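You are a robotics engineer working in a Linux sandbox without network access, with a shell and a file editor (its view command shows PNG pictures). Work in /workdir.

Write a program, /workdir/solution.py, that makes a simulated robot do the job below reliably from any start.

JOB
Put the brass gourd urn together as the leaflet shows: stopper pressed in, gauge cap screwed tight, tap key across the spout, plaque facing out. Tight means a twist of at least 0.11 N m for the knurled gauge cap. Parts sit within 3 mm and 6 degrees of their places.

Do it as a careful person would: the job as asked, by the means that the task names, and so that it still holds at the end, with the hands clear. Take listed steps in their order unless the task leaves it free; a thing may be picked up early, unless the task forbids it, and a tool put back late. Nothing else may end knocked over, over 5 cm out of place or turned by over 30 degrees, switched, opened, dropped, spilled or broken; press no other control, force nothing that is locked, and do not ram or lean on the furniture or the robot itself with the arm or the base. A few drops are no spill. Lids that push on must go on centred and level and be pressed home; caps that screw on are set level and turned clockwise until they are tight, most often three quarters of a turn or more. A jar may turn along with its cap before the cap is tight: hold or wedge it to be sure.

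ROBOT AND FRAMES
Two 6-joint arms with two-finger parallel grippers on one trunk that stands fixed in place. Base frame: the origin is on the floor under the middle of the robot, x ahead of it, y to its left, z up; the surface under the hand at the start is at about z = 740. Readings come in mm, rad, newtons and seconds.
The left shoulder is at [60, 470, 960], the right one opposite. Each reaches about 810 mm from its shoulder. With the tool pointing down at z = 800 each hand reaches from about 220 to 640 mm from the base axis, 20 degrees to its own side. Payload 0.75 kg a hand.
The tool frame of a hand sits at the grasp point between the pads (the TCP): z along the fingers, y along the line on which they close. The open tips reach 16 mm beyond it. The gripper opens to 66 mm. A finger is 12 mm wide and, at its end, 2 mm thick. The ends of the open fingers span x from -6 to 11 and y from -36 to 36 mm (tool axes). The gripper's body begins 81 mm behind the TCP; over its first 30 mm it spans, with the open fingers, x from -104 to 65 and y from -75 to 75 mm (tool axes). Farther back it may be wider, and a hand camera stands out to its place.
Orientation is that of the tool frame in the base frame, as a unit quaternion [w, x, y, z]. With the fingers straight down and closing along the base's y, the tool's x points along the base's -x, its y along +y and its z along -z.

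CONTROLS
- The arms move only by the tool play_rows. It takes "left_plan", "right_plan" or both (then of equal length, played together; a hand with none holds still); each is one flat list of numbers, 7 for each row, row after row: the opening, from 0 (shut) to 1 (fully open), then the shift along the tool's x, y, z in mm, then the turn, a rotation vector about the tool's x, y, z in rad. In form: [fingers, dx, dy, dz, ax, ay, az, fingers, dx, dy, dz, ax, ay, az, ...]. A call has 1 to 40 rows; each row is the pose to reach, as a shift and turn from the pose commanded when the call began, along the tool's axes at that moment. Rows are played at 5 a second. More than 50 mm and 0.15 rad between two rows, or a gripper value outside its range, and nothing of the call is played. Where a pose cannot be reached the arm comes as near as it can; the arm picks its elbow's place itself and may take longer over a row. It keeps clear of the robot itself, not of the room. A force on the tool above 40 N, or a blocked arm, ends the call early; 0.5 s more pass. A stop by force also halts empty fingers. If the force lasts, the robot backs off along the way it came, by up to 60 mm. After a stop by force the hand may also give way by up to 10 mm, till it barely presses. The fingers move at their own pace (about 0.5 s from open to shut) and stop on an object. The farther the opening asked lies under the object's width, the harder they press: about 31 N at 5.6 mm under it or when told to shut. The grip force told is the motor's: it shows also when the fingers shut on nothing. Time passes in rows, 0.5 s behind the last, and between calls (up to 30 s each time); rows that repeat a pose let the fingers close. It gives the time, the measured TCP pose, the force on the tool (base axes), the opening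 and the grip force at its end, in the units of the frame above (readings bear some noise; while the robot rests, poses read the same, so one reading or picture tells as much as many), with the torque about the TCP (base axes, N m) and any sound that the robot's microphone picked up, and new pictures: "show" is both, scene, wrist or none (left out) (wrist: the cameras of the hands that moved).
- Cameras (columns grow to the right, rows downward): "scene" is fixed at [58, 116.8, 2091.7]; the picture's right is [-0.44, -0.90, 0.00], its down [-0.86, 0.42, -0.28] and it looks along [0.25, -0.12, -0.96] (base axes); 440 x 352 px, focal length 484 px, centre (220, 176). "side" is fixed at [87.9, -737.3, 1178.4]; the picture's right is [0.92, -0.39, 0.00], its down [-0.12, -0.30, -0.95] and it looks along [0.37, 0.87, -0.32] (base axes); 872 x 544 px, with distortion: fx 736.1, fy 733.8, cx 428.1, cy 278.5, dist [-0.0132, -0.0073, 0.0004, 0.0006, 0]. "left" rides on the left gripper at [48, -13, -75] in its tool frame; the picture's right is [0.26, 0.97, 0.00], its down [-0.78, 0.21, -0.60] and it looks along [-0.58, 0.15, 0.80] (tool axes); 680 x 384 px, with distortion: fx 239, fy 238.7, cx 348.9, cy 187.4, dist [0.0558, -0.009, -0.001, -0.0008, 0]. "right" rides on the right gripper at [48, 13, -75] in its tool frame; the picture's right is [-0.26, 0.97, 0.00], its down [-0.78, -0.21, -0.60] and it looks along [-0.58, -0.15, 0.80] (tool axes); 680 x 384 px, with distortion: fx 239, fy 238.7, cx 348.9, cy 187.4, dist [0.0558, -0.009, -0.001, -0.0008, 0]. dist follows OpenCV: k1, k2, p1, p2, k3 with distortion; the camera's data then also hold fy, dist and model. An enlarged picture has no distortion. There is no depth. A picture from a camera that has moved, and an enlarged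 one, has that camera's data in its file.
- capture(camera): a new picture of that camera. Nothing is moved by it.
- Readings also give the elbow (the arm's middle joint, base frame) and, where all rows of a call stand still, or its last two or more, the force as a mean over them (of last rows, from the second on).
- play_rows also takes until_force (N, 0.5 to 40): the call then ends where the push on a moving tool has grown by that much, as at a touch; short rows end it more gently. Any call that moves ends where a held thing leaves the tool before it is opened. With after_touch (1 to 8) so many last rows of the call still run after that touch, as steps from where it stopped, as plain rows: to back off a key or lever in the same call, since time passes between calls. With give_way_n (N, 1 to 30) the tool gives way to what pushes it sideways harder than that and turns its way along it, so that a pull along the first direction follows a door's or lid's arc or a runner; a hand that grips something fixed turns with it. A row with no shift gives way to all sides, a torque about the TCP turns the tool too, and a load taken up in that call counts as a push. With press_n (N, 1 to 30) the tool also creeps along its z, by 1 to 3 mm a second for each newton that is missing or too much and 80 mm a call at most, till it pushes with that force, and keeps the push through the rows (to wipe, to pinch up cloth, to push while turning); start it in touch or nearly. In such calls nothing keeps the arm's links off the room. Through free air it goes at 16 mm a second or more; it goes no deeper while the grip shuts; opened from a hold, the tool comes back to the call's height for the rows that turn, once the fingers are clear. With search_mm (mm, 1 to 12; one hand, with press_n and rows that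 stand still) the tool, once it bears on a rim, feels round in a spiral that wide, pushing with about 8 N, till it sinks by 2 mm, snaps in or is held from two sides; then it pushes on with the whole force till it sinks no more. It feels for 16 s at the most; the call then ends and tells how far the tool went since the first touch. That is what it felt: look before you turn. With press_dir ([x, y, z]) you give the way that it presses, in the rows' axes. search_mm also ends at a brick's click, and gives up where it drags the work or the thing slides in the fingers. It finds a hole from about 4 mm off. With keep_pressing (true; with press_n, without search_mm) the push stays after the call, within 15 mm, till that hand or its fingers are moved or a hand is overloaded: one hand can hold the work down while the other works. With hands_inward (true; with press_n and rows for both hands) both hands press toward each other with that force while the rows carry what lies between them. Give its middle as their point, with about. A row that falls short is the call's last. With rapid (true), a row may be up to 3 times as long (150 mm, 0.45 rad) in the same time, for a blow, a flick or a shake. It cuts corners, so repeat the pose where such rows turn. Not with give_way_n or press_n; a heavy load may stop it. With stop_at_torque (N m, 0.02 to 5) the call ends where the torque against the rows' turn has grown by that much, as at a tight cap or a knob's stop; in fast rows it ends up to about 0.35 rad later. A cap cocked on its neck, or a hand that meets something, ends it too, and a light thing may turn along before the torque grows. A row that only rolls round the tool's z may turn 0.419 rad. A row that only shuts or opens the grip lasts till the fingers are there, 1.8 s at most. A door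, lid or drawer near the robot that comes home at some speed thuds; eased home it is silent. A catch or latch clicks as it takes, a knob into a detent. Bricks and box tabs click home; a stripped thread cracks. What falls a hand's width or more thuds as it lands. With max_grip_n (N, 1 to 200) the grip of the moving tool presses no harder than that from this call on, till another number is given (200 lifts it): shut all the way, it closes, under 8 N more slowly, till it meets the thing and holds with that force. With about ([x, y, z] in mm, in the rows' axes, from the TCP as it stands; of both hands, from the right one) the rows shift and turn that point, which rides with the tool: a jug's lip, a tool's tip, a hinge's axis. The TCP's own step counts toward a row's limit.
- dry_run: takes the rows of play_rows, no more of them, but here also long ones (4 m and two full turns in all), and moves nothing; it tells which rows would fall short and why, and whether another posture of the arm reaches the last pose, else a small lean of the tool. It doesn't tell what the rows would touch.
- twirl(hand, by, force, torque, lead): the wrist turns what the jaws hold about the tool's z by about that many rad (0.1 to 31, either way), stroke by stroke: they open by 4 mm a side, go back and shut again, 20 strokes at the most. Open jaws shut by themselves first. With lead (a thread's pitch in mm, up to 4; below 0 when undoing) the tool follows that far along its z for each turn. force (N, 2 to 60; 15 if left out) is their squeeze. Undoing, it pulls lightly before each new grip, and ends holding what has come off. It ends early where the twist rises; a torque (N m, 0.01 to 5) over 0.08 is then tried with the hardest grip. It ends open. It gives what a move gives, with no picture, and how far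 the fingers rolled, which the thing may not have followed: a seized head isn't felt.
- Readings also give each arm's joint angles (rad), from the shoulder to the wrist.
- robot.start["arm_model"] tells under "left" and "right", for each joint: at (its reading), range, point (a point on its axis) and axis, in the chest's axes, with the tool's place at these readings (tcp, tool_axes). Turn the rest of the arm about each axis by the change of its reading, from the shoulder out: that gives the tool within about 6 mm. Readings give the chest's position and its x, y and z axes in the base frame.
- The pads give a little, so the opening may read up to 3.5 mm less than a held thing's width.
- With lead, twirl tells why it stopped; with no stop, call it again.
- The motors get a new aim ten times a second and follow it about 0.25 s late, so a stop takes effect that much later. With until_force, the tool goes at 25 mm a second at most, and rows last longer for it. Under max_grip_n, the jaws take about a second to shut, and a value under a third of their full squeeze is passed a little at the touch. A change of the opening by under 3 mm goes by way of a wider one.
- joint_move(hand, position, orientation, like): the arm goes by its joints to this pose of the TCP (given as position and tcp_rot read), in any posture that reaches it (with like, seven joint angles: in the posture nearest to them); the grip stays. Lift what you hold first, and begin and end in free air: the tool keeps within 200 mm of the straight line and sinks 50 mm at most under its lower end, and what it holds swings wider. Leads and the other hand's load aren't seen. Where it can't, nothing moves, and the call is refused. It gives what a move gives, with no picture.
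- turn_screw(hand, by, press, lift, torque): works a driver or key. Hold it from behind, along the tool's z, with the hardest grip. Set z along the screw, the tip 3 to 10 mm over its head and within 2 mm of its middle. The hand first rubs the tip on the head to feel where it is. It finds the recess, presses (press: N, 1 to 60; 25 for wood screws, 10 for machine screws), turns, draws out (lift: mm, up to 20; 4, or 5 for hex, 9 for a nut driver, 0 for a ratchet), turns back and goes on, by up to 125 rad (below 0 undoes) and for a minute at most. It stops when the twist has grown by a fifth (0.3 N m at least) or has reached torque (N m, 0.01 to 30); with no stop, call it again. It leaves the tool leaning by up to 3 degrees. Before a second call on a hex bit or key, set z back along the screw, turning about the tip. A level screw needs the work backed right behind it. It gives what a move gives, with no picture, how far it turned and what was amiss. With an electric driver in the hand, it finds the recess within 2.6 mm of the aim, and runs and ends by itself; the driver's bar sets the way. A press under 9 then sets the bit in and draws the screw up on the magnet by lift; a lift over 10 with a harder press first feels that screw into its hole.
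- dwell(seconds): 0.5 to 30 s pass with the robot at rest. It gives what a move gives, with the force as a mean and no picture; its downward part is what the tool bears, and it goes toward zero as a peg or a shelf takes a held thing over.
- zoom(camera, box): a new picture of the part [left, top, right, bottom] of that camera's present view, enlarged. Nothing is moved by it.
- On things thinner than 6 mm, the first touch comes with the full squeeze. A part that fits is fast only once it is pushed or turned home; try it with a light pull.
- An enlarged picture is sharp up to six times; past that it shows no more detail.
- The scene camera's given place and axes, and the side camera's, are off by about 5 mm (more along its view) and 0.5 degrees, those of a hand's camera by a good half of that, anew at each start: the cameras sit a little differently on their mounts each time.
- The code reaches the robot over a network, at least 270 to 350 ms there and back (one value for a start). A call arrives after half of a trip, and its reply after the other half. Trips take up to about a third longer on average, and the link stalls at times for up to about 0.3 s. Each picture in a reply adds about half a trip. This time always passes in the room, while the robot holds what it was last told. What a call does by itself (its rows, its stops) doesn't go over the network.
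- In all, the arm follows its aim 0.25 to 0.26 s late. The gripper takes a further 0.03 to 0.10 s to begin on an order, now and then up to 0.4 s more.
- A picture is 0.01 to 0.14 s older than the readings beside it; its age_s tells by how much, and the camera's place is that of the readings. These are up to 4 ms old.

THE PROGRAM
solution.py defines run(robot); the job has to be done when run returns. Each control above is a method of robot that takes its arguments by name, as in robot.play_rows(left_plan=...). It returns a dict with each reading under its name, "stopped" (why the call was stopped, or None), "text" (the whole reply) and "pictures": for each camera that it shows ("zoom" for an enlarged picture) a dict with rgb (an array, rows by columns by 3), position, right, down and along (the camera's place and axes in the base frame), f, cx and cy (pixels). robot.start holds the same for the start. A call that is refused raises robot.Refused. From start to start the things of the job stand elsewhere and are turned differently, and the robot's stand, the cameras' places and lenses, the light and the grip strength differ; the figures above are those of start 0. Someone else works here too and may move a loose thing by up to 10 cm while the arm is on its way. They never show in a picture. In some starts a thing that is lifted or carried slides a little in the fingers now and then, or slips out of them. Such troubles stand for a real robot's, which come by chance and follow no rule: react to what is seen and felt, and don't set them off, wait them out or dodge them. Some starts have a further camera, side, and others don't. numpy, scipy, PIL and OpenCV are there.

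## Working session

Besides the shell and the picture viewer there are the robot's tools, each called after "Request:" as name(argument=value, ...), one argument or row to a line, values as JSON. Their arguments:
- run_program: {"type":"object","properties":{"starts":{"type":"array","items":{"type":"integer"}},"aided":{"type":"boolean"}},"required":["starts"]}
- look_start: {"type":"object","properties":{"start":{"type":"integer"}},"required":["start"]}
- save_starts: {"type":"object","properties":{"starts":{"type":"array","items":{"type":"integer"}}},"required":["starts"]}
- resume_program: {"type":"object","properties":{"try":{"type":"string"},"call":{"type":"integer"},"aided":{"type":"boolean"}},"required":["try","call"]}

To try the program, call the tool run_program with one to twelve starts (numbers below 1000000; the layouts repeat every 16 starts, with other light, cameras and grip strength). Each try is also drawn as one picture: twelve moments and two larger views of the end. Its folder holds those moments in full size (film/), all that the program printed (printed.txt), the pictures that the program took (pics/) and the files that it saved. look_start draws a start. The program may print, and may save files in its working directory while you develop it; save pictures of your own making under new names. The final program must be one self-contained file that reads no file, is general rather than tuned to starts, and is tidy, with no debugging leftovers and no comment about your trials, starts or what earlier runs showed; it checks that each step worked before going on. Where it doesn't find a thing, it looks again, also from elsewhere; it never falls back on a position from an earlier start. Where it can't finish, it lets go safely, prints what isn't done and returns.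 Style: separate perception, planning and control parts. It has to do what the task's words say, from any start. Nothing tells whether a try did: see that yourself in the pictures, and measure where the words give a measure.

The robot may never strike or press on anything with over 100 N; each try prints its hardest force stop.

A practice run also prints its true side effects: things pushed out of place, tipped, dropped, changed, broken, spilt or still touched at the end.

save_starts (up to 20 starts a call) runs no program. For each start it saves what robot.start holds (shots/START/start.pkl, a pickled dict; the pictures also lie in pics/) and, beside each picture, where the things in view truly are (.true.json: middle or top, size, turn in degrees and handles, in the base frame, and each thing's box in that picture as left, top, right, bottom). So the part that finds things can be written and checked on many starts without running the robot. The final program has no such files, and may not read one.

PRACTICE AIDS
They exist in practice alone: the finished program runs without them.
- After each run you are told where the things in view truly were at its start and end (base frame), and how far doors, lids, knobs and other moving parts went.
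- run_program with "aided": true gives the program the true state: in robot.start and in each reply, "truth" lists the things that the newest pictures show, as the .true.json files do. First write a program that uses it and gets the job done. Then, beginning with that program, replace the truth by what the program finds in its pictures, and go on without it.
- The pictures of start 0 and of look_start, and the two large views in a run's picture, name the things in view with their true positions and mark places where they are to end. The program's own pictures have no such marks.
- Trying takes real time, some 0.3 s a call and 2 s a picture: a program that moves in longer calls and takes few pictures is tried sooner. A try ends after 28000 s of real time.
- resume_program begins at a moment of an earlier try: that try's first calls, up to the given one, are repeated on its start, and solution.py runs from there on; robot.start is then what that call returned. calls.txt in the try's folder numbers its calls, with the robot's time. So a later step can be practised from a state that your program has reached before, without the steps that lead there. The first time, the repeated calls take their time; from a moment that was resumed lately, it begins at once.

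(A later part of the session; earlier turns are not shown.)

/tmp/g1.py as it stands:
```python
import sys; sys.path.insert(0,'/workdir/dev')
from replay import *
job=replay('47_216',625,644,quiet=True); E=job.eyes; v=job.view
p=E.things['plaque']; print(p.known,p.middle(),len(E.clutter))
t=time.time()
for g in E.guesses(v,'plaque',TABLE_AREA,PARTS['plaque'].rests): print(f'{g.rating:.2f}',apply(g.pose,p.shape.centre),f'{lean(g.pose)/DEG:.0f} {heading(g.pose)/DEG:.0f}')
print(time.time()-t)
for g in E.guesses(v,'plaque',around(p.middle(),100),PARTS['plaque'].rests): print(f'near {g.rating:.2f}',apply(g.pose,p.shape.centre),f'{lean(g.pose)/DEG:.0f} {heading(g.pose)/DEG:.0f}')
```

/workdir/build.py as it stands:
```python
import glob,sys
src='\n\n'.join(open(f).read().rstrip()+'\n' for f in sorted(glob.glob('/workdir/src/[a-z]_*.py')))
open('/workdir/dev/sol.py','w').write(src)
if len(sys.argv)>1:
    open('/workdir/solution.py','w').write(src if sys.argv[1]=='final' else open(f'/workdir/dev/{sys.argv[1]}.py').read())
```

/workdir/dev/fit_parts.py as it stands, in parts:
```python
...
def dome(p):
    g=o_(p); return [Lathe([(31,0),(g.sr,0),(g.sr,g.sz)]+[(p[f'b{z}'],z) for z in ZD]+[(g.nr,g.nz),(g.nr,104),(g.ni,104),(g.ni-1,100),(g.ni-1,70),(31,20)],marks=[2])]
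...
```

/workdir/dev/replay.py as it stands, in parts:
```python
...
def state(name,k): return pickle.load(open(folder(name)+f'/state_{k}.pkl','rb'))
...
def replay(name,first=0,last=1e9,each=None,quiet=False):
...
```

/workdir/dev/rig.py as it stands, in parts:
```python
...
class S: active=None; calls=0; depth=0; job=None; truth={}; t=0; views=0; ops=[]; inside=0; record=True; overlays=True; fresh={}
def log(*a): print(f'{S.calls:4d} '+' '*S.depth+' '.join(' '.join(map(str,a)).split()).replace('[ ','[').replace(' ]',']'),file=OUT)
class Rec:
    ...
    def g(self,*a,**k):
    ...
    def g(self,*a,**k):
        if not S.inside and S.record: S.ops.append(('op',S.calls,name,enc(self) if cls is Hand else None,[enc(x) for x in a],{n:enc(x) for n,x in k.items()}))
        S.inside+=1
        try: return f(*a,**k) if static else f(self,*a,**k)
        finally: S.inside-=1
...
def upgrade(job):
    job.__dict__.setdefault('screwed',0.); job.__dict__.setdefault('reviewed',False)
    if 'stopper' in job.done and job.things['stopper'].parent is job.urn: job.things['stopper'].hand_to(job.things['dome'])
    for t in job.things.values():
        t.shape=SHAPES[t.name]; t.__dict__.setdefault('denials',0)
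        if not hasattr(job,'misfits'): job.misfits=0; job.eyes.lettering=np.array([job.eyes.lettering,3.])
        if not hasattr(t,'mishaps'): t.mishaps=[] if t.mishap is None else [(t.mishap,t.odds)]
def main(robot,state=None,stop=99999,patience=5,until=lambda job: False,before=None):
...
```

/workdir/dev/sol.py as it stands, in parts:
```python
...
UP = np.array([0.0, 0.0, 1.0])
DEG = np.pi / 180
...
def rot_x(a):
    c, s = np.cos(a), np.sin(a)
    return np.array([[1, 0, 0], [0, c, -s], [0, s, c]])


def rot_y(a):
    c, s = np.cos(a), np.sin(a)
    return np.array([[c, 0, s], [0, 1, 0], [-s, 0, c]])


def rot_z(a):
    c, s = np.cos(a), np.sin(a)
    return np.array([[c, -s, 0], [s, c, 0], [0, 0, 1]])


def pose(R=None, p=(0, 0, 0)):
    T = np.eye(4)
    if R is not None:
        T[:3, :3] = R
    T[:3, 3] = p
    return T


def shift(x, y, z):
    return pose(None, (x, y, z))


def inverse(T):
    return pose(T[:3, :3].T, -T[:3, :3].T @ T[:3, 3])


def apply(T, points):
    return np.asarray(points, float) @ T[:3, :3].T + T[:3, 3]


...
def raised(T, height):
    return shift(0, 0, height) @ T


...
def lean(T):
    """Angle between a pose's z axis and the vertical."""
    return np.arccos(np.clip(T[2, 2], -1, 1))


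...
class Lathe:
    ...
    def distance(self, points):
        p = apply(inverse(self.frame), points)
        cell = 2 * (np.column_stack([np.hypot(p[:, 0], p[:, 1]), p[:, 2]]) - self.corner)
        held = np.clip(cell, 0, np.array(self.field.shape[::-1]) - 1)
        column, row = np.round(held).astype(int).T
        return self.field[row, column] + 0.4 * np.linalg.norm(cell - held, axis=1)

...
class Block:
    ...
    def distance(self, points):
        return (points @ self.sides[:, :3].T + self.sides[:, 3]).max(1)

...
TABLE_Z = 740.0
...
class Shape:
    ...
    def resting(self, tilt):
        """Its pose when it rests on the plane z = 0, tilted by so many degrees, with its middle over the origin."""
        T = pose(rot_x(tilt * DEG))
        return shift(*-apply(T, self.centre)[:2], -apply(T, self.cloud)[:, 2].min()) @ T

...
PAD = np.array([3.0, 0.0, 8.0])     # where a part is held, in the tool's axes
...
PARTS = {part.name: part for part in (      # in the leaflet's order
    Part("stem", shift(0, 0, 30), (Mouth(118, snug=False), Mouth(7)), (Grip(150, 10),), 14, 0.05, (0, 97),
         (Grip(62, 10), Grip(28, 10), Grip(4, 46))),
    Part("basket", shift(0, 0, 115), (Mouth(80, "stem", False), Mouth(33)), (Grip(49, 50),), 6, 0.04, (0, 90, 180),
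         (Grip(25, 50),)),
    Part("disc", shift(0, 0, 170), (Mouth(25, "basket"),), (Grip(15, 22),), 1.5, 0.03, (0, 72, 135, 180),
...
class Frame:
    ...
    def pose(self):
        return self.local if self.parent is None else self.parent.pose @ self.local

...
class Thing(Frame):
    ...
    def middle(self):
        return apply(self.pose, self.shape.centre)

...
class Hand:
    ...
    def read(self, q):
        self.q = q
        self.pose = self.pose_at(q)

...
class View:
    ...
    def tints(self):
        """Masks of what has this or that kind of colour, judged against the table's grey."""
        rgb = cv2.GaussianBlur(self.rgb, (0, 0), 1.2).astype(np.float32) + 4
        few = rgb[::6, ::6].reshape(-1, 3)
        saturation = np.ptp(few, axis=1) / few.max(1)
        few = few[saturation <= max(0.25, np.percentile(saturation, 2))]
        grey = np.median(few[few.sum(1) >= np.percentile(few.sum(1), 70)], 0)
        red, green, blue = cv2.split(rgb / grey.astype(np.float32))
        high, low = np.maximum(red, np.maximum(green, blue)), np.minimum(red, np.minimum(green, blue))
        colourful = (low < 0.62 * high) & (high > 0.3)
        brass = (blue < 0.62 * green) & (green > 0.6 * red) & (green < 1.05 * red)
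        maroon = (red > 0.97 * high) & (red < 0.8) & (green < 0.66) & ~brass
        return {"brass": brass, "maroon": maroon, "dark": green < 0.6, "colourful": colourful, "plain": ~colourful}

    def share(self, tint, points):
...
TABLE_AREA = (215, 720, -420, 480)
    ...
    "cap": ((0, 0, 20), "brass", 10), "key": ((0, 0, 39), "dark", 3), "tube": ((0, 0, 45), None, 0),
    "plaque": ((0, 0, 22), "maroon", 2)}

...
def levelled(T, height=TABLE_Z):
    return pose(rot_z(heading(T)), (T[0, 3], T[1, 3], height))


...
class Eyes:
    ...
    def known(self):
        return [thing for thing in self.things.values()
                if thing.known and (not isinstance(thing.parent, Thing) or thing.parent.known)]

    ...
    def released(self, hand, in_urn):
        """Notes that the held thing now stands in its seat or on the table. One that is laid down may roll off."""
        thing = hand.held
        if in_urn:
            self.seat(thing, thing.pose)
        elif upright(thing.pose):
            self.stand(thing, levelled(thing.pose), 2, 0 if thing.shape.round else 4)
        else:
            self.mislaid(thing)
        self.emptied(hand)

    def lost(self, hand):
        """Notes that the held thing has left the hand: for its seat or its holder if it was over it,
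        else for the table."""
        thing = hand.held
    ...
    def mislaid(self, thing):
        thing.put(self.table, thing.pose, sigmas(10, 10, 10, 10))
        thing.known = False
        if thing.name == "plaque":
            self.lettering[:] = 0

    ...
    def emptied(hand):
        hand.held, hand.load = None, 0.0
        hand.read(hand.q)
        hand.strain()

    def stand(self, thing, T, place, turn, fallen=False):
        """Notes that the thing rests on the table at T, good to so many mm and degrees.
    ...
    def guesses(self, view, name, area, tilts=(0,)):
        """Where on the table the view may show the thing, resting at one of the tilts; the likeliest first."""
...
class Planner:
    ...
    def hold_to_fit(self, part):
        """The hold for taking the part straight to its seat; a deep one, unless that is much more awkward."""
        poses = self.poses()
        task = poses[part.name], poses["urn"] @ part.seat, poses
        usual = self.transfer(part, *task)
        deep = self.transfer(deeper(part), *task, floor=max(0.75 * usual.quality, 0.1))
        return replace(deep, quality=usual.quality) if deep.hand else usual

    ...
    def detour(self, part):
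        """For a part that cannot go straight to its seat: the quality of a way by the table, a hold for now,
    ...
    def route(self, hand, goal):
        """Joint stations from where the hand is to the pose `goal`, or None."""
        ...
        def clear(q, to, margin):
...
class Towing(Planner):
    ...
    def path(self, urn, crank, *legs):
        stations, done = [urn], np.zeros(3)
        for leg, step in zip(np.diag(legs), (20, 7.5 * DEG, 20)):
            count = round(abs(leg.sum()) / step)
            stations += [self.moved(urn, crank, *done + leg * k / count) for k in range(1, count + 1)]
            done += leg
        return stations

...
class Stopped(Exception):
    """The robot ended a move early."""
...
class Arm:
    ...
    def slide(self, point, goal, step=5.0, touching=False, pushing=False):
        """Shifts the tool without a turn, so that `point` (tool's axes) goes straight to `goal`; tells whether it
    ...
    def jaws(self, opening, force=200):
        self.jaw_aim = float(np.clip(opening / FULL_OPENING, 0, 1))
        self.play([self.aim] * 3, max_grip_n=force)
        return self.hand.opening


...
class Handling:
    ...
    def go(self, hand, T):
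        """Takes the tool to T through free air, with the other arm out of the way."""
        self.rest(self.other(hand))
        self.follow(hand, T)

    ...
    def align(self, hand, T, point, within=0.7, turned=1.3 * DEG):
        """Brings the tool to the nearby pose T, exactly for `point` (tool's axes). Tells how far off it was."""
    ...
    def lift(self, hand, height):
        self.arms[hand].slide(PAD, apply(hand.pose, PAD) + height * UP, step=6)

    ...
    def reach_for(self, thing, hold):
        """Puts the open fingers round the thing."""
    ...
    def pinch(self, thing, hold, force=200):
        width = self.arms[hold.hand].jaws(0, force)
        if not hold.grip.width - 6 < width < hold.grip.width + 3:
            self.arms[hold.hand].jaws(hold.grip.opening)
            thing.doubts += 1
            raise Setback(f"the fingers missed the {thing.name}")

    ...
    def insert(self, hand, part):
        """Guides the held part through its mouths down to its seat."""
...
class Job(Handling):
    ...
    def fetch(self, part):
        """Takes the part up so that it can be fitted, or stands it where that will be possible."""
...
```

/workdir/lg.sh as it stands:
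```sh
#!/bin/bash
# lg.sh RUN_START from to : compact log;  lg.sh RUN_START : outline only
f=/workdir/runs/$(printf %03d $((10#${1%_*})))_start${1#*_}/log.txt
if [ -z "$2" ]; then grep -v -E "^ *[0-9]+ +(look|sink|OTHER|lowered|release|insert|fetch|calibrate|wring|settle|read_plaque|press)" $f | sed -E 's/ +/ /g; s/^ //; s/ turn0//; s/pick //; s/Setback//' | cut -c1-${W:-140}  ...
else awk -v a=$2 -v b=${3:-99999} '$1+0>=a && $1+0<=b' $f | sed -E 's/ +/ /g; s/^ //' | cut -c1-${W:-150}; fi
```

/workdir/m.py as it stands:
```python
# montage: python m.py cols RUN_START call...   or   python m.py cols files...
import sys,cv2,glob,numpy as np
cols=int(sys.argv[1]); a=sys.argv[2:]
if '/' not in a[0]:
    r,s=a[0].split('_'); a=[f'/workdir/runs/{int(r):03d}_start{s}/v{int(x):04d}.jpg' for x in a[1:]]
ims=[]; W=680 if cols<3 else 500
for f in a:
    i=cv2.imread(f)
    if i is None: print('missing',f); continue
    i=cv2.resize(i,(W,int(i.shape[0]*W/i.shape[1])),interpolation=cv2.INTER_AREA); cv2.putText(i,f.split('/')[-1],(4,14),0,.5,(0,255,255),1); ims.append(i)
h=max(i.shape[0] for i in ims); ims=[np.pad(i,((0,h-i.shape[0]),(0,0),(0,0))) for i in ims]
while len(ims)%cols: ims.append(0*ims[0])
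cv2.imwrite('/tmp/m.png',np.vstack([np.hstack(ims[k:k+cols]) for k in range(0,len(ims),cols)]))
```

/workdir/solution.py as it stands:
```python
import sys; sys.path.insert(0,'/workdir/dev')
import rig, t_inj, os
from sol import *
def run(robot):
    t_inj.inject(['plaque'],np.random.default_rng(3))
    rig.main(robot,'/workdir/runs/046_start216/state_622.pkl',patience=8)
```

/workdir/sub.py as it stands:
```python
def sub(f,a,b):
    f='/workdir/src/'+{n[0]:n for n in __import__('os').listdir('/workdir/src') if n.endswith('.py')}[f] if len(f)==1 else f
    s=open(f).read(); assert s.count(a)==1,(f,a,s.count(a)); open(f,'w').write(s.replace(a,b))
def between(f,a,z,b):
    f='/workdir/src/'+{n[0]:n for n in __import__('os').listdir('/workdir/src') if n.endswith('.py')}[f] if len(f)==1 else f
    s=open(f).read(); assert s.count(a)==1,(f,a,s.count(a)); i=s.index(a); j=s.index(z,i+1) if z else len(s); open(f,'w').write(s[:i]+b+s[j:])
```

```bash
cd /workdir; cat > /tmp/g5.py <<'E'
import sys; sys.path.insert(0,'/workdir/dev')
from replay import *
name=sys.argv[1]; k=int(sys.argv[2])
job=state(name,k)[0]; upgrade(job); E=job.eyes; P=job.planner; P.whim=0.25; part=PARTS['plaque']; th=E.things['plaque']; S.record=False
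for h in E.hands.values(): h.held=None
rng=np.random.default_rng(k); u=E.things['urn'].pose
for trial in range(int(sys.argv[3])):
    while True:
        xy=apply(u@part.seat,(0,-rng.uniform(40,110),0))[:2]+rng.uniform(-50,50,2); tilt=rng.choice([90,-90]); yaw=rng.uniform(0,2*np.pi)
        T=pose(rot_z(yaw),(*xy,TABLE_Z))@th.shape.resting(tilt); pts=apply(T,th.shape.cloud)
        if xy[0]>240 and all(t.shape.distance(apply(inverse(t.pose),pts),5).min()>1 for t in E.known() if t is not th): break
    E.stand(th,T,2,2,fallen=True); line=f'{xy} t{tilt} yaw{yaw/DEG:.0f}: '; t0=time.time()
    for step in range(5):
        hold=P.hold_to_fit(part); line+=f'direct {hold.quality:.2f}'+(f' {hold.hand.name} g{hold.grip.height:.0f}/{hold.grip.width}' if hold.hand else '')
        if hold.quality>=WORKABLE: break
        out=rig.OUT; rig.OUT=open('/dev/null','w'); q,first,spot=P.detour(part); rig.OUT=out
        line+=f' detour {q:.2f}'
        if q<=hold.quality+0.1: line+=' STUCK'*(hold.hand is None); break
        line+=f' {first.hand.name} g{first.grip.height:.0f}/{first.grip.width} tilt{np.arccos(np.clip(-first.grasp[2,2],-1,1))/DEG:.0f} -> {spot[:2,3]} lean{lean(spot)/DEG:.0f} | '
        E.stand(th,spot,2,2)
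    print(line,f'{time.time()-t0:.0f}s',flush=True)
E
(timeout 500 python /tmp/g5.py 46_216 607 8 > /tmp/o1 2>&1 & timeout 500 python /tmp/g5.py 46_221 789 8 > /tmp/o2 2>&1; wait); cat /tmp/o1; echo; cat /tmp/o2
```

```text
[333.   98.5] t-90 yaw97: direct 0.00 detour 0.47 left g14/50 tilt80 -> [420.  118.2] lean90 | direct 0.62 left g31/50 16s
[340.3  -8.6] t90 yaw17: direct 0.00 detour 0.34 left g14/50 tilt142 -> [375.5 135.5] lean90 | direct 0.00 detour 0.62 left g14/50 tilt53 -> [420. 140.] lean0 | direct 0.83 left g31/50 34s
[343.7  33.3] t-90 yaw212: direct 0.00 detour 0.47 left g31/50 tilt100 -> [421.9 140. ] lean90 | direct 0.60 left g31/50 16s
[356.6  50.9] t90 yaw256: direct 0.00 detour 0.60 left g14/50 tilt53 -> [480. 140.] lean0 | direct 0.43 left g31/6 16s
[329.3  10.2] t-90 yaw80: direct 0.00 detour 0.47 left g31/50 tilt90 -> [344.5 104.5] lean90 | direct 0.55 left g31/50 15s
[373.8  52. ] t90 yaw336: direct 0.00 detour 0.00 STUCK 15s
[323.7   2.7] t90 yaw152: direct 0.00 detour 0.37 left g14/50 tilt110 -> [344.5 104.5] lean90 | direct 0.00 detour 0.63 left g31/50 tilt53 -> [380. 140.] lean0 | direct 0.77 left g31/50 30s
[320.1   0.4] t-90 yaw67: direct 0.00 detour 0.41 left g31/50 tilt80 -> [344.5 104.5] lean90 | direct 0.65 left g36/50 13s

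[384.  130.7] t-90 yaw1: direct 0.58 left g31/50 0s
[358.9 146.1] t90 yaw278: direct 0.00 detour 0.69 left g14/50 tilt49 -> [440. 200.] lean0 | direct 0.60 left g31/50 13s
[422.1 144.6] t-90 yaw231: direct 0.00 detour 0.43 left g14/50 tilt100 -> [440.  178.2] lean90 | direct 0.53 left g31/50 13s
[439.4 139.3] t-90 yaw189: direct 0.00 detour 0.41 left g14/50 tilt128 -> [455.5 215.5] lean90 | direct 0.51 left g31/50 12s
[410.5 138.2] t90 yaw212: direct 0.00 detour 0.42 left g14/50 tilt70 -> [455.5 215.5] lean90 | direct 0.00 detour 0.69 left g31/50 tilt49 -> [440. 200.] lean0 | direct 0.66 left g31/50 25s
[401.3 178.7] t90 yaw303: direct 0.00 detour 0.67 left g31/50 tilt53 -> [380. 180.] lean0 | direct 0.71 left g36/50 12s
[419.1 164.1] t-90 yaw213: direct 0.00 detour 0.46 left g31/50 tilt100 -> [521.9 180. ] lean90 | direct 0.56 left g31/50 11s
[358.1 128.2] t90 yaw54: direct 0.00 detour 0.39 left g31/50 tilt100 -> [418.1 200. ] lean90 | direct 0.00 detour 0.46 left g31/50 tilt63 -> [440. 200.] lean0 | direct 0.69 left g36/50 23s
```

```bash
cd /workdir; cat > dev/t_pl.py <<'E'
import sys; sys.path.insert(0,'/workdir/dev')
import rig, t_inj, os
from sol import *
def flat(tilts):
    _insert=Job.insert
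    def insert(self,hand,part):
        if part.name=='plaque' and tilts:
            tilt=tilts.pop(0); th=hand.held; arm=self.arms[hand]
            for sign in (1,-1):
                T=pose(th.pose[:3,:3],(350,110,785))@pose(rot_x(sign*tilt*DEG))@inverse(th.local)
                if self.planner.route(hand,T) is not None: break
            self.go(hand,T); rig.log('INJECT flat drop',sign*tilt,th.pose[:3,3])
            arm.jaws(min(hand.opening+14,66)); arm.jaws(0); raise Stopped('left the tool')
        return _insert(self,hand,part)
    Job.insert=insert
def nudge():
    _review=Job.review; todo=[1]
    def review(self):
        if todo:
            todo.pop(); part=PARTS['dome']; dome=self.things['dome']; hold=self.planner.hold_to_fit(part); hand=hold.hand
            rig.log('INJECT dome askew',hold.quality); local=dome.local.copy()
            self.reach_for(dome,hold); self.pinch(dome,hold); arm=self.arms[hand]
            self.lift(hand,18); arm.slide(PAD,apply(hand.pose,PAD)+(5,3,0)); arm.slide(PAD,apply(hand.pose,PAD)-5*UP,touching=True)
            arm.jaws(hold.grip.opening); self.lift(hand,60)
        return _review(self)
    Job.review=review
def run(robot):
    flat([25]); nudge()
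    rig.main(robot,'/workdir/runs/046_start216/state_622.pkl',patience=7)
E
python build.py t_pl
```

```text
(no output)
```

Request:
resume_program(
  try="046_start216",
  call=622,
  aided=true,
)

```text
start 216: the program ran to its end; ended at 1698 s after 316 calls; force stops 0; side effects: none; picture: runs/048_start216/film.png
truly, at the start (base frame, mm): brass gourd urn middle [438.0, -30.0, 814.0], turned -81.0 degrees; riser stem middle [538.0, 186.0, 822.0], turned -116.0 degrees; herb basket middle [454.0, 144.0, 767.0], turned -102.0 degrees; spreader disc middle [352.0, 189.0, 748.0], turned 34.0 degrees; brass dome middle [527.0, -231.0, 792.0], turned 90.0 degrees; tap key middle [284.0, -125.0, 767.0], turned -90.0 degrees; sight tube middle [284.0, -225.0, 789.0], turned 90.0 degrees; red tea plaque middle [284.0, 60.0, 766.0], turned -90.0 degrees; brass stopper middle [426.0, -233.0, 759.0], turned -50.0 degrees; knurled gauge cap middle [358.0, -192.0, 758.0], turned -170.0 degrees; yellow packet middle [324.0, 305.0, 749.0], turned -86.0 degrees; green packet middle [409.0, 305.0, 749.0], turned -90.0 degrees; blue packet middle [494.0, 305.0, 749.0], turned -94.0 degrees; orange tin middle [579.0, 310.0, 749.0], turned -90.0 degrees; red gift box right front ear middle [339.0, 404.0, 741.0], turned to -0.0 degrees (shut 90.0, open 0.0); red gift box right side middle [434.0, 404.0, 741.0], turned to 0.0 degrees (shut 90.0, open 0.0)
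truly, at the end (base frame, mm): brass gourd urn middle [455.0, -44.0, 814.0], turned -71.0 degrees; brass dome middle [480.0, -29.0, 928.0], turned 32.0 degrees; tap key middle [388.0, -61.0, 807.0], turned -71.0 degrees; sight tube middle [511.0, -120.0, 835.0], turned -176.0 degrees; red tea plaque middle [390.0, 14.0, 774.0], turned -115.0 degrees; brass stopper middle [480.0, -29.0, 990.0], turned -93.0 degrees; knurled gauge cap middle [512.0, -119.0, 869.0], turned -170.0 degrees; red gift box right front ear middle [339.0, 404.0, 741.0], turned to -0.0 degrees (shut 90.0, open 0.0); yellow packet middle [324.0, 305.0, 749.0], turned -86.0 degrees; red gift box front wall middle [341.0, 530.0, 741.0], turned to -0.0 degrees (shut 90.0, open 0.0); red gift box right side middle [434.0, 404.0, 741.0], turned to 0.0 degrees (shut 90.0, open 0.0); green packet middle [409.0, 305.0, 749.0], turned -90.0 degrees; red gift box middle [434.0, 530.0, 741.0], turned -90.0 degrees; blue packet middle [494.0, 305.0, 749.0], turned -94.0 degrees; red gift box right back ear middle [528.0, 404.0, 741.0], turned to 0.0 degrees (shut 90.0, open 0.0); red gift box back wall middle [528.0, 530.0, 741.0], turned to -0.0 degrees (shut 90.0, open 0.0)
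truly, parts that move: red gift box right front ear turns from 90 (shut) to 0 (open) degrees: -0 at the start, -0 to -0 on the way, -0 at the end; red gift box right side turns from 90 (shut) to 0 (open) degrees: 0 at the start, 0 to 0 on the way, 0 at the end; red gift box right back ear turns from 90 (shut) to 0 (open) degrees: 0 at the start, 0 to 0 on the way, 0 at the end; red gift box front wall turns from 90 (shut) to 0 (open) degrees: -0 at the start, -0 to -0 on the way, -0 at the end; red gift box right lid wing turns from 90 (shut) to 0 (open) degrees: 0 at the start, 0 to 0 on the way, 0 at the end; red gift box back wall turns from 90 (shut) to 0 (open) degrees: -0 at the start, -0 to -0 on the way, -0 at the end; red gift box inner wall turns from 90 (shut) to 0 (open) degrees: -0 at the start, -0 to -0 on the way, -0 at the end; red gift box wall top turns from 90 (shut) to 0 (open) degrees: -0 at the start, -0 to -0 on the way, -0 at the end
Setback: left the tool
The urn is put together.
```

```bash
cd /workdir; W=170 ./lg.sh 48_216 0 9999 | grep -v -E "^[0-9]+ (OTHER|sink|settle)" | awk '!/ look /||/plaque|dome/' | cut -c1-150
```

```text
623 INJECT flat drop 25 [350. 110.3 784.1]
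625 !! Stopped('left the tool')
625 free_hands
628 survey
643 above urn.77 rack.87 stand.80 leaflet.88
643 search plaque
643 identify plaque
645 weigh 29 s0.94 l90 h1 | 29 s0.93 l90 h1 | 29 s0.93 l90 h-179 | 29 s0.93 l90 h-179 [316.3 109.8 743.1] true ([312.0, 112.0, 743.0], 90)
649 weigh 58 s0.96 l90 h1 | 58 s0.96 l90 h1 | 58 s0.96 l90 h-179 | 58 s0.96 l90 h-179 [316.8 111.1 743.1] true ([312.0, 112.0, 743.0], 90)
651 weigh 76 s0.88 l90 h1 | 76 s0.88 l90 h1 | 76 s0.88 l90 h-179 | 76 s0.88 l90 h-179 [316.3 106.4 743.1] true ([312.0, 112.0, 743.0], 90)
655 weigh 100 s0.94 l90 h-179 | 92 s0.77 l90 h1 | 92 s0.77 l90 h-179 | 92 s0.77 l90 h1 [315.8 110.9 743.3] true ([312.0, 112.0, 743.0], 90)
655 above plaque.94
655 read_plaque
655 fetch plaque
655 detour 0.46 (array([421.9, 140.]), 'lean90')
655 pick plaque left q0.46 tilt110 turn0
657 look plaque.77 stand.58 dH0.6
660 look plaque.76 stand.61 dH0.2
664 look plaque.67 stand.55 dH0.2
666 regain left
667 weigh 14 s0.76 l90 h-179 | 14 s0.76 l90 h-179 | 14 s0.76 l90 h-179 | 13 s0.76 l29 h-180 [316.2 109.8 768.2] true ([313.0, 111.0, 769.0], 89)
668 weigh 24 s0.68 l90 h-179 | 24 s0.67 l90 h-179 | 23 s0.67 l90 h-179 | -2 s0.12 l29 h-180 [316.4 110.3 768.6] true ([313.0, 111.0, 769.0], 89)
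669 look plaque.78 stand.58 dH1.3 in[3 0 9] t110/-1
670 set_aside left
672 look urn.81 plaque.77 dH0.4 in[3 0 9] t110/-1
677 look urn- plaque.75 dH0.0 in[3 0 9] t110/-1
683 look plaque.62 dH0.1 in[3 0 9] t110/-1
683 lowered -0.7
683 release left
685 survey
700 above urn.77 rack.87 stand.79 leaflet.89
700 search plaque
700 identify plaque
702 weigh 31 s0.97 l90 h1 | 31 s0.97 l90 h-179 | 31 s0.97 l90 h1 | 31 s0.97 l90 h1 [400.5 137.9 743.] true ([396.0, 139.0, 743.0], 90)
706 weigh 61 s0.95 l90 h1 | 61 s0.95 l90 h-179 | 61 s0.95 l90 h1 | 61 s0.95 l90 h-179 [402.2 137.6 743.1] true ([396.0, 139.0, 743.0], 90)
710 weigh 85 s0.86 l89 h1 | 85 s0.86 l89 h1 | 85 s0.86 l89 h1 | 85 s0.86 l91 h-179 [399. 138.3 743.2] true ([396.0, 139.0, 743.0], 90)
712 weigh 110 s0.96 l90 h1 | 110 s0.96 l90 h1 | 110 s0.96 l90 h1 | 110 s0.96 l90 h-179 [400. 137.9 743.4] true ([396.0, 139.0, 743.0], 90)
714 weigh 136 s0.98 l91 h1 | 136 s0.98 l91 h1 | 136 s0.98 l91 h1 | 136 s0.98 l89 h-179 [400.2 138. 743.5] true ([396.0, 139.0, 743.0], 90)
716 weigh 161 s0.86 l90 h1 | 161 s0.86 l90 h1 | 161 s0.86 l90 h1 | 161 s0.86 l90 h-179 [400. 140.7 743.4] true ([396.0, 139.0, 743.0], 90)
720 weigh 183 s0.82 l90 h1 | 183 s0.82 l90 h1 | 183 s0.82 l90 h1 | 183 s0.82 l90 h-179 [399.6 137.1 743.2] true ([396.0, 139.0, 743.0], 90)
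720 plaque turned round
720 above plaque.81
720 read_plaque
720 fetch plaque
720 detour 0.49 (array([360., 120.]), 'lean0')
720 pick plaque left q0.49 tilt63 turn0
724 look plaque.98 dH1.0
729 look plaque.97 dH0.1
732 look plaque.96 dH0.1
734 regain left
735 weigh 17 s0.99 l92 h0 | 16 s0.96 l93 h0 | 16 s0.95 l93 h0 | 12 s0.86 l87 h0 [401.1 136.9 776.9] true ([396.0, 139.0, 778.0], 88)
736 weigh 17 s0.00 l92 h0 | 16 s0.00 l93 h0 | 16 s0.00 l93 h0 | 12 s0.00 l87 h0 [401.1 136.9 776.9] true ([397.0, 139.0, 778.0], 88)
737 look plaque.98 dH0.0 in[-4 0 8] t64/-0
738 set_aside left
740 look urn.63 rack.93 plaque.76 dH0.5 in[-4 0 8] t64/-0
743 look urn.62 rack.87 plaque.83 dH0.2 in[-4 0 8] t64/-0
748 look urn.64 rack.90 plaque.66 dH0.2 in[-4 0 8] t64/-0
748 lowered -0.3
748 release left
751 look urn.68 rack.93 plaque.91 dH0.7
752 read_plaque
754 look urn.54 plaque.80 stand.58 dH1.1
758 plaque turned over
758 look plaque.61 dH1.5
758 fetch plaque
758 detour 0.42 (array([435.5, 155.5]), 'lean90')
758 pick plaque left q0.42 tilt142 turn0
762 look plaque.85 dH2.0
765 look plaque.87 dH0.4
769 look plaque.81 dH0.5
774 regain left
775 weigh 14 s0.76 l179 h109 | 13 s0.72 l179 h108 | 4 s0.53 l168 h-134 | 3 s0.52 l156 h49 [363. 118. 794.9] true ([359.0, 119.0, 796.0], 179)
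776 weigh 14 s0.00 l179 h109 | 13 s0.00 l179 h108 | 4 s0.00 l168 h-134 | 3 s0.00 l156 h49 [363. 118. 794.9] true ([359.0, 119.0, 796.0], 179)
777 look plaque.76 dH0.0 in[0 0 2] t142/-1
778 set_aside left
780 look rack.80 plaque.77 dH0.3 in[0 0 2] t142/-1
784 look rack.78 plaque.80 stand.67 dH0.7 in[0 0 2] t142/-1
791 look urn.88 rack.92 plaque.72 stand.59 dH1.5 in[0 0 2] t142/-1
791 lowered 5.9
791 release left
793 survey
808 above urn.77 rack.87 stand.79 leaflet.89
808 search plaque
808 identify plaque
810 weigh -4 s0.36 l90 h168 | -6 s0.33 l90 h-12 | -6 s0.33 l90 h-90 | -7 s0.27 l90 h90 [289.9 56.6 743.] true ([419.0, 140.0, 743.0], 90)
814 weigh -9 s0.39 l90 h-90 | -11 s0.28 l90 h168 | -12 s0.44 l82 h-6 | -13 s0.34 l90 h-90 [295.8 56.8 743.] true ([419.0, 140.0, 743.0], 90)
814 inspect plaque
818 look urn.63 rack.89 dome.69 plaque.54! key.87 dH1.1
819 look urn.59 plaque.10 dH0.1 seat[0. 0. 0.][0 0 0] e[-29.3 -124.8 29.5]
828 look urn.57 dome.81 plaque.06 dH1.0
829 look urn.63 plaque.05 dH0.1 seat[0. 0. 0.][0 0 0] e[-29.4 -124.8 29.5]
829 inspect plaque
831 look plaque.08 stand.64 dH1.2
832 look plaque.12 stand.63 dH0.5
841 look plaque.06 stand- dH0.0
842 look urn.69 plaque.05 plaque.05 urn.69 dH1.0
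844 identify plaque
846 weigh -1 s0.44 l90 h46 | -5 s0.37 l90 h48 | -7 s0.30 l90 h-132 | -8 s0.30 l90 h142 [419.4 141.2 745.] true ([419.0, 140.0, 743.0], 90)
850 weigh 21 s0.89 l91 h46 | -5 s0.45 l89 h50 | -5 s0.50 l90 h136 | -11 s0.37 l90 h48 [425.6 139.3 743.6] true ([419.0, 140.0, 743.0], 90)
854 weigh 23 s0.49 l91 h46 | -7 s0.55 l92 h-131 | -7 s0.42 l90 h136 | -9 s0.50 l90 h-45 [424.8 139.1 743.7] true ([419.0, 140.0, 743.0], 90)
854 plaque turned round
854 plaque turned over
854 above plaque.66
854 read_plaque
854 fetch plaque
854 pick plaque left q0.51 tilt58 turn0
856 look plaque.93 dH1.1
859 look plaque.88 dH0.1
861 look plaque.85 dH0.1
865 regain left
866 weigh 28 s0.92 l91 h-134 | 28 s0.91 l91 h-134 | 27 s0.91 l91 h-134 | 23 s0.85 l91 h-134 [420.8 140.5 774.9] true ([417.0, 142.0, 776.0], 90)
867 weigh 28 s0.00 l91 h-134 | 28 s0.00 l91 h-134 | 27 s0.00 l91 h-134 | 23 s0.00 l91 h-134 [420.8 140.5 774.9] true ([417.0, 142.0, 776.0], 90)
868 look plaque.91 dH0.0 in[-3 0 9] t59/0
869 insert left plaque
872 look urn.66 dome.85 plaque.82 key.86 dH0.7 seat[0.9 -0.8 38.5][4 0 0] in[-3 0 9] t59/0 e[-0.1 0.4 -1.1]
875 look urn.63 plaque.84 dH0.3 seat[0.2 -0.6 20.4][4 0 0] in[-3 0 9] t59/0 e[-0.5 0.9 -1.2]
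879 look urn.62 plaque.80 dH0.4 seat[-0.1 0.1 9.9][4 0 0] in[-3 0 9] t59/0 e[0.2 0.8 -0.7]
879 lowered -1.4
884 look urn.58 plaque.66 dH0.3 seat[1. 3.7 0.9][6 0 0] in[-3 0 9] t59/0 e[0.6 -0.3 -0.8]
884 lowered 0.9
884 release left
887 look urn.67 plaque.81 dH0.4 seat[0.8 1.6 0.2][0 0 1] e[0.7 -0.3 -1.4]
888 DONE plaque seat[0.8 1.6 0.2][0 0 1] e[0.7 -0.3 -1.4]
888 INJECT dome askew 0.8505607080153009
893 look dome.72 stopper.73 dH0.8 seat[0.1 -0. 0.1][0 0] e[-1.6 0.5 0.1]
898 look dome.84 stopper.75 dH0.1 seat[0.1 0. 0.1][0 0] e[-1.5 0.5 0.1]
901 look dome.85 stopper.65 dH0.4 seat[0.1 0. 0.2][0 0] e[-1.6 0.5 0.2]
908 review
908 inspect dome
917 look urn- dome.73 stopper.69 dH0.4
918 look dome.77 stopper.73 dH0.1 seat[-0.3 -0. -0.1][0 0] e[-1. 1. -0.1]
923 inspect key
930 look urn.64 dome.60 tube.79 plaque.80 key.85 dH0.3
931 look urn.55 plaque.94 key.85 dH0.0 seat[-0.3 0.2 -0.1][0 0 0] e[-1.1 0.5 -0.1]
936 leave
938 end sim 1698.0 real 453 setbacks 1 left []
```

```bash
cd /workdir; python - <<'E'
import cv2
i=cv2.imread('runs/048_start216/v0808.jpg'); cv2.imwrite('/tmp/a.png',i[700:1084,450:1130])
E
python m.py 2 /tmp/a.png runs/048_start216/v0846.jpg runs/048_start216/v0850.jpg runs/048_start216/v0854.jpg; ls runs/048_start216/ | grep -E "v08[45]"
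```

```text
v0841.jpg
v0842.jpg
v0846.jpg
v0850.jpg
v0854.jpg
v0856.jpg
v0857.jpg
v0859.jpg
```

View /tmp/m.png

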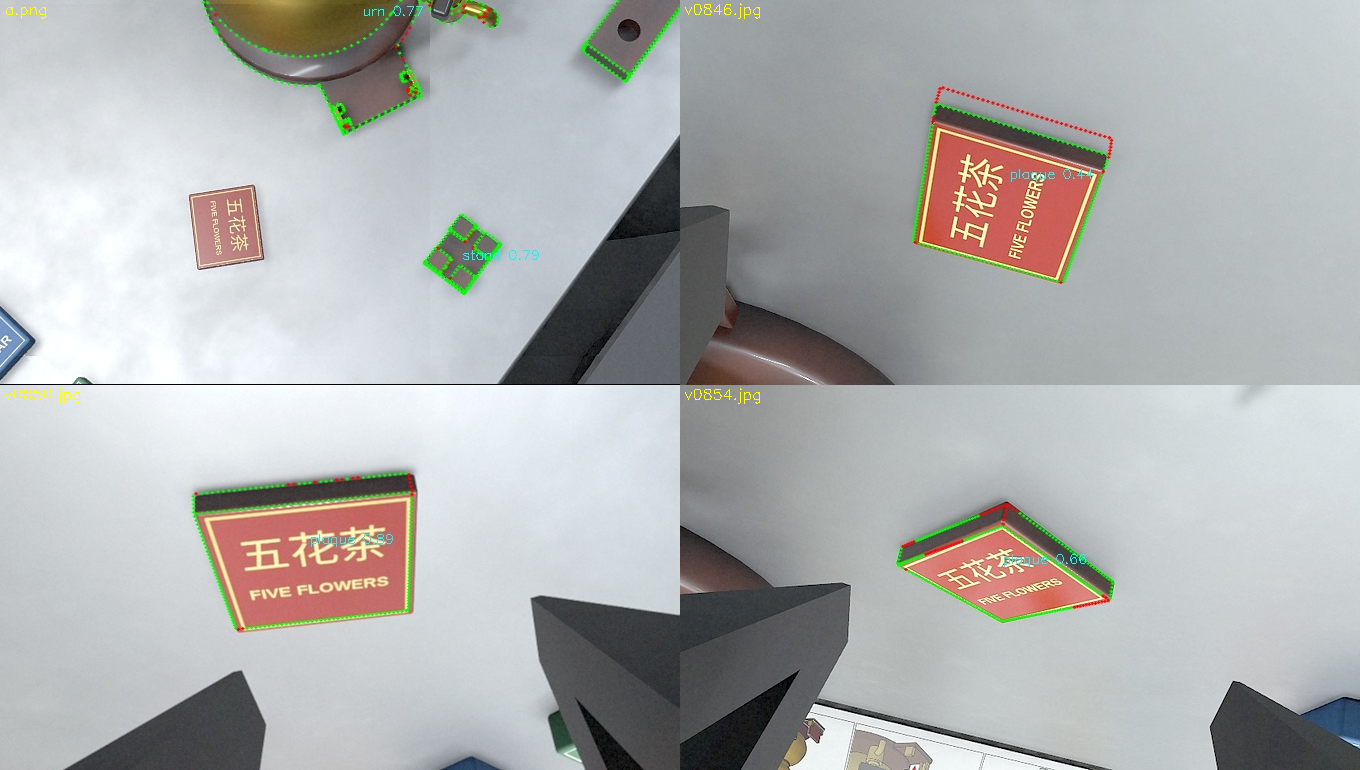

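```bash
cd /workdir; python - <<'E'
from sub import *
sub('e','''        maroon = (red > 0.97 * high) & (red < 0.8) & (green < 0.66) & ~brass
        return {"brass": brass, "maroon": maroon, "dark": green < 0.6, "colourful": colourful, "plain": ~colourful}
''','''        reddish = (red > 0.97 * high) & (green < 0.66 * np.maximum(red, 1)) & ~brass
        return {"brass": brass, "reddish": reddish, "dark": green < 0.6, "colourful": colourful, "plain": ~colourful}
''')
sub('f','"maroon", 2)}','"reddish", 2)}')
sub('f','''        """Notes that the held thing now stands in its seat or on the table. One that is laid down may roll off."""
''','''        """Notes that the held thing now rests in its seat or on the table. All but the plaque may roll if laid down."""
''')
sub('f','''            self.stand(thing, levelled(thing.pose), 2, 0 if thing.shape.round else 4)
        else:
            self.mislaid(thing)
        self.emptied(hand)

    def lost''','''            self.stand(thing, levelled(thing.pose), 2, 0 if thing.shape.round else 4)
        elif thing.name == "plaque":
            self.stand(thing, raised(thing.pose, TABLE_Z + 3 - thing.middle()[2]), 2, 4, fallen=True)
        else:
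            self.mislaid(thing)
        self.emptied(hand)

    def lost''')
E
python build.py; python /tmp/g1.py | head -6; cat > /tmp/g6.py <<'E'
import sys; sys.path.insert(0,'/workdir/dev')
from replay import *
for a,b in ((625,644),(685,701),(793,809)):
    job=replay('48_216',a,b,quiet=True); E=job.eyes; v=job.view; p=E.things['plaque']
    print([(round(g.rating,2),apply(g.pose,p.shape.centre).round().tolist()) for g in E.guesses(v,'plaque',TABLE_AREA,PARTS['plaque'].rests)[:8]])
E
python /tmp/g6.py; grep -n "def upright" -A4 src/*.py
python - <<'E'
import re
s=open('/workdir/dev/t_pl.py').read()
s=s.replace("self.lift(hand,18); arm.slide(PAD,apply(hand.pose,PAD)+(5,3,0)); arm.slide(PAD,apply(hand.pose,PAD)-5*UP,touching=True)","z=apply(hand.pose,PAD); self.lift(hand,24); self.align(hand,shift(*z+(6,2,17))@pose(rot_y(7*DEG))@shift(*-apply(hand.pose,PAD))@hand.pose,PAD)")
s=s.replace("flat([25])","flat([-25])")
s=s.replace("        return _review(self)\n","        r=_review(self)\n        if force and 'dome' in self.done: force.pop(); rig.log('INJECT false alarm'); self.done.remove('dome'); self.fetch(PARTS['dome'])\n        if 'dome' not in self.done: force.clear()\n        return r\n").replace("todo=[1]","todo=[1]; force=[1]")
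open('/workdir/dev/t_pl.py','w').write(s)
E
python build.py t_pl
```

```text
False [360.   23.6 826.1] 1607
0.78 [362.   24.  761.9] 0 -111
0.78 [362.   24.  761.9] 0 69
0.60 [338.  402.1 743. ] 90 0
0.60 [338.  401.9 743. ] 90 0
0.60 [338.  402.1 743. ] 90 -180
[(0.98, [317.0, 111.0, 743.0]), (0.98, [317.0, 111.0, 743.0]), (0.97, [317.0, 111.0, 743.0]), (0.96, [317.0, 111.0, 743.0]), (0.77, [353.0, 450.0, 743.0]), (0.73, [353.0, 450.0, 743.0]), (0.73, [353.0, 450.0, 743.0]), (0.65, [353.0, 450.0, 743.0])]
[(0.96, [401.0, 138.0, 743.0]), (0.96, [401.0, 138.0, 743.0]), (0.96, [401.0, 138.0, 743.0]), (0.96, [401.0, 138.0, 743.0]), (0.58, [338.0, 402.0, 743.0]), (0.58, [338.0, 402.0, 743.0]), (0.56, [380.0, 138.0, 762.0]), (0.47, [533.0, 402.0, 743.0])]
[(0.97, [422.0, 138.0, 743.0]), (0.94, [422.0, 138.0, 743.0]), (0.92, [422.0, 138.0, 743.0]), (0.92, [422.0, 138.0, 743.0]), (0.73, [422.0, 138.0, 743.0]), (0.73, [422.0, 138.0, 743.0]), (0.71, [422.0, 138.0, 743.0]), (0.71, [422.0, 138.0, 743.0])]
src/a_geometry.py:114:def upright(T):
src/a_geometry.py-115-    return lean(T) < 15 * DEG
src/a_geometry.py-116-
src/a_geometry.py-117-
src/a_geometry.py-118-def spread(counts):
```

Request:
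resume_program(
  try="046_start216",
  call=622,
  aided=true,
)

```text
start 216: the program ran to its end; ended at 1853 s after 350 calls; force stops 0; side effects: ur dome on the floor; ur stopper on the floor; picture: runs/049_start216/film.png
truly, at the start (base frame, mm): brass gourd urn middle [438.0, -30.0, 814.0], turned -81.0 degrees; riser stem middle [538.0, 186.0, 822.0], turned -116.0 degrees; herb basket middle [454.0, 144.0, 767.0], turned -102.0 degrees; spreader disc middle [352.0, 189.0, 748.0], turned 34.0 degrees; brass dome middle [527.0, -231.0, 792.0], turned 90.0 degrees; tap key middle [284.0, -125.0, 767.0], turned -90.0 degrees; sight tube middle [284.0, -225.0, 789.0], turned 90.0 degrees; red tea plaque middle [284.0, 60.0, 766.0], turned -90.0 degrees; brass stopper middle [426.0, -233.0, 759.0], turned -50.0 degrees; knurled gauge cap middle [358.0, -192.0, 758.0], turned -170.0 degrees; yellow packet middle [324.0, 305.0, 749.0], turned -86.0 degrees; green packet middle [409.0, 305.0, 749.0], turned -90.0 degrees; blue packet middle [494.0, 305.0, 749.0], turned -94.0 degrees; orange tin middle [579.0, 310.0, 749.0], turned -90.0 degrees; red gift box right front ear middle [339.0, 404.0, 741.0], turned to -0.0 degrees (shut 90.0, open 0.0); red gift box right side middle [434.0, 404.0, 741.0], turned to 0.0 degrees (shut 90.0, open 0.0)
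truly, at the end (base frame, mm): brass gourd urn middle [457.0, -43.0, 814.0], turned -70.0 degrees; riser stem middle [480.0, -28.0, 852.0], turned -114.0 degrees; herb basket middle [481.0, -28.0, 882.0], turned -89.0 degrees; spreader disc middle [400.0, -192.0, 748.0], turned -156.0 degrees; brass dome middle [824.0, -1663.0, 42.0], turned -4.0 degrees; tap key middle [390.0, -61.0, 808.0], turned -61.0 degrees; sight tube middle [514.0, -118.0, 835.0], turned -146.0 degrees; red tea plaque middle [391.0, 14.0, 774.0], turned -115.0 degrees; brass stopper middle [276.0, -279.0, 20.0], turned 117.0 degrees; knurled gauge cap middle [514.0, -119.0, 869.0], turned -170.0 degrees; red gift box right front ear middle [339.0, 404.0, 741.0], turned to -0.0 degrees (shut 90.0, open 0.0); red gift box front wall middle [341.0, 530.0, 741.0], turned to -0.0 degrees (shut 90.0, open 0.0); yellow packet middle [324.0, 305.0, 749.0], turned -86.0 degrees; red gift box right side middle [434.0, 404.0, 741.0], turned to 0.0 degrees (shut 90.0, open 0.0); green packet middle [409.0, 305.0, 749.0], turned -90.0 degrees; red gift box middle [434.0, 530.0, 741.0], turned -90.0 degrees
truly, parts that move: red gift box right front ear turns from 90 (shut) to 0 (open) degrees: -0 at the start, -0 to -0 on the way, -0 at the end; red gift box right side turns from 90 (shut) to 0 (open) degrees: 0 at the start, 0 to 0 on the way, 0 at the end; red gift box right back ear turns from 90 (shut) to 0 (open) degrees: 0 at the start, 0 to 0 on the way, 0 at the end; red gift box right lid wing turns from 90 (shut) to 0 (open) degrees: 0 at the start, 0 to 0 on the way, 0 at the end; red gift box front wall turns from 90 (shut) to 0 (open) degrees: -0 at the start, -0 to -0 on the way, -0 at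 the end; red gift box back wall turns from 90 (shut) to 0 (open) degrees: -0 at the start, -0 to -0 on the way, -0 at the end; red gift box inner wall turns from 90 (shut) to 0 (open) degrees: -0 at the start, -0 to -0 on the way, -0 at the end; red gift box wall top turns from 90 (shut) to 0 (open) degrees: -0 at the start, -0 to -0 on the way, -0 at the end
Setback: left the tool
The dome is out of place.
Giving up: the dome is nowhere to be seen
Not done: dome
```

```bash
cd /workdir; W=170 ./lg.sh 49_216 0 9999 | grep -v -E "^[0-9]+ (OTHER|sink|settle)" | awk '$1<830' | awk '!/ look /||/plaque|dome/' | cut -c1-150 | head -110
```

```text
623 INJECT flat drop -25 [350. 110. 784.3]
625 !! Stopped('left the tool')
625 free_hands
628 survey
643 above urn.78 rack.87 stand.79 leaflet.88
643 search plaque
643 identify plaque
645 weigh 16 s0.72 l83 h-96 | 16 s0.72 l92 h-2 | 15 s0.70 l93 h-2 | 15 s0.69 l87 h177 [381.6 127.9 749.9] true ([375.0, 130.0, 743.0], 90)
649 weigh 46 s0.96 l90 h-1 | 46 s0.96 l90 h-1 | 45 s0.96 l90 h179 | 44 s0.96 l90 h179 [382.3 127.6 743.1] true ([375.0, 130.0, 743.0], 90)
653 weigh 65 s0.84 l90 h-1 | 64 s0.83 l90 h-1 | 64 s0.84 l90 h179 | 63 s0.84 l90 h179 [380.5 128.9 743.2] true ([375.0, 130.0, 743.0], 90)
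655 weigh 91 s0.98 l91 h-1 | 90 s0.98 l91 h-1 | 90 s0.98 l89 h179 | 89 s0.98 l89 h179 [380.1 127.4 743.5] true ([375.0, 130.0, 743.0], 90)
659 weigh 122 s0.98 l90 h-1 | 110 s0.76 l90 h-0 | 107 s0.81 l91 h179 | 105 s0.76 l90 h179 [381.6 127. 743.5] true ([375.0, 130.0, 743.0], 90)
659 above plaque.98
659 read_plaque
659 fetch plaque
659 pick plaque left q0.61 tilt63 turn0
663 look plaque.85 dH0.9
668 look plaque.87 dH0.2
670 look plaque.88 dH0.2
674 regain left
675 weigh 28 s0.93 l91 h-1 | 28 s0.92 l92 h-1 | 27 s0.90 l92 h-1 | 27 s0.90 l92 h-1 [379.3 129.6 777.9] true ([374.0, 131.0, 779.0], 91)
676 weigh 28 s0.00 l91 h-1 | 28 s0.00 l92 h-1 | 27 s0.00 l92 h-1 | 27 s0.00 l92 h-1 [379.3 129.6 777.9] true ([374.0, 131.0, 779.0], 91)
677 look plaque.90 dH0.0 in[-3 0 8] t63/-0
678 insert left plaque
680 look urn.67 dome.82 plaque.79! key.88 dH0.8 seat[0.3 1. 35.8][1 0 -1] in[-2 0 10] t62/0 e[-0.1 0.6 -0.7]
683 look urn.68 plaque.85 dH0.2 seat[0.3 -0.6 20.8][1 0 0] in[-2 0 10] t63/0 e[-0.4 0.3 -0.7]
688 look urn.66 plaque.81 dH0.3 seat[0.9 0.2 10.][1 0 0] in[-2 0 10] t63/0 e[0.1 0.5 -0.6]
688 lowered -1.3
693 look urn.60 plaque.72 dH0.4 seat[1.1 2.4 0.6][2 0 0] in[-2 0 10] t63/0 e[0.7 -0.3 -0.9]
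693 lowered 0.6
693 release left
696 look urn.67 plaque.85 dH0.4 seat[0.8 1.7 0.2][0 0 0] e[0.8 -0.2 -1.3]
697 DONE plaque seat[0.8 1.7 0.2][0 0 0] e[0.8 -0.2 -1.3]
697 INJECT dome askew 0.7635102455155571
702 look dome- stopper.85 dH1.4 seat[-0. -0. 0.2][0 0] e[-1.6 0.6 0.2]
707 look dome.76 stopper.68 dH0.4 seat[-0. -0. 0.2][0 0] e[-1.6 0.6 0.2]
712 look dome.77 stopper.67 dH0.1 seat[-0. -0. 0.2][0 0] e[-1.6 0.6 0.2]
714 look dome.78 cap.89 stopper.68 dH0.4 seat[-0. -0. 0.2][0 0] e[-1.6 0.6 0.2]
722 review
722 inspect dome
731 look urn- dome.24 stopper.15 dH0.0
732 look dome.25 stopper.16 dH0.0 seat[-0. -0. 0.][0 0] e[20.5 2.6 -5.]
737 inspect key
744 look urn.56 tube.76 plaque.86 key.83 dH0.6
745 look urn.54 plaque.91 key.84 dH0.0 seat[-0.3 0.3 -0.][0 0 0] e[-1. 0.6 -0.]
750 survey
765 above urn.53 rack.87 stand.79 leaflet.88
765 search dome
765 identify dome
767 weigh -17 s0.16 l100 h179 [328.1 297.1 787.1] true ([459.0, -31.0, 933.0], 18)
771 weigh -39 s0.09 l100 h179 [328.1 297.1 787.1] true ([459.0, -31.0, 933.0], 18)
771 inspect dome
780 look urn- dome.25 stopper.18 dH0.0
781 look dome.29 stopper.16 dH0.0 seat[-0. 0. 0.][0 0] e[20.5 2.6 -5.]
816 identify dome
820 weigh -27 s0.00 l75 h-32 [608.7 82.4 791.8] true ([459.0, -31.0, 933.0], 18)
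822 weigh -54 s0.00 l75 h-32 [608.7 82.4 791.8] true ([459.0, -31.0, 933.0], 18)
```

```bash
cd /workdir; W=170 ./lg.sh 49_216 816 9999 | grep -v -E "^[0-9]+ (OTHER|sink|settle)" | cut -c1-150 | head -50; python m.py 2 49_216 731 732 780 765
```

```text
816 identify dome
820 weigh -27 s0.00 l75 h-32 [608.7 82.4 791.8] true ([459.0, -31.0, 933.0], 18)
822 weigh -54 s0.00 l75 h-32 [608.7 82.4 791.8] true ([459.0, -31.0, 933.0], 18)
832 identify dome
836 weigh -27 s0.00 l100 h33 [584.8 -224.2 787.1] true ([459.0, -31.0, 933.0], 18)
838 weigh -54 s0.01 l100 h33 [584.8 -224.2 787.1] true ([459.0, -31.0, 933.0], 18)
872 identify dome
876 weigh -27 s0.00 l100 h137 [610.9 162.7 787.1] true ([460.0, -26.0, 932.0], 17)
878 weigh -54 s0.00 l100 h137 [610.9 162.7 787.1] true ([460.0, -26.0, 932.0], 17)
892 identify dome
893 EXTRA {'heard': 'pop, thud, thud, thud'}
896 weigh -27 s0.00 l125 h-177 [531.3 167.7 792.] true ([492.0, -44.0, 933.0], 16)
900 weigh -50 s0.06 l125 h-177 [531.3 167.7 792.] true ([483.0, 50.0, 941.0], 32)
901 EXTRA {'heard': 'thud, thud, thud'}
965 EXTRA {'heard': 'thud'}
970 !! GiveUp('the dome is nowhere to be seen')
970 leave
972 end sim 1852.4 real 526 setbacks 1 left ['dome']
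```

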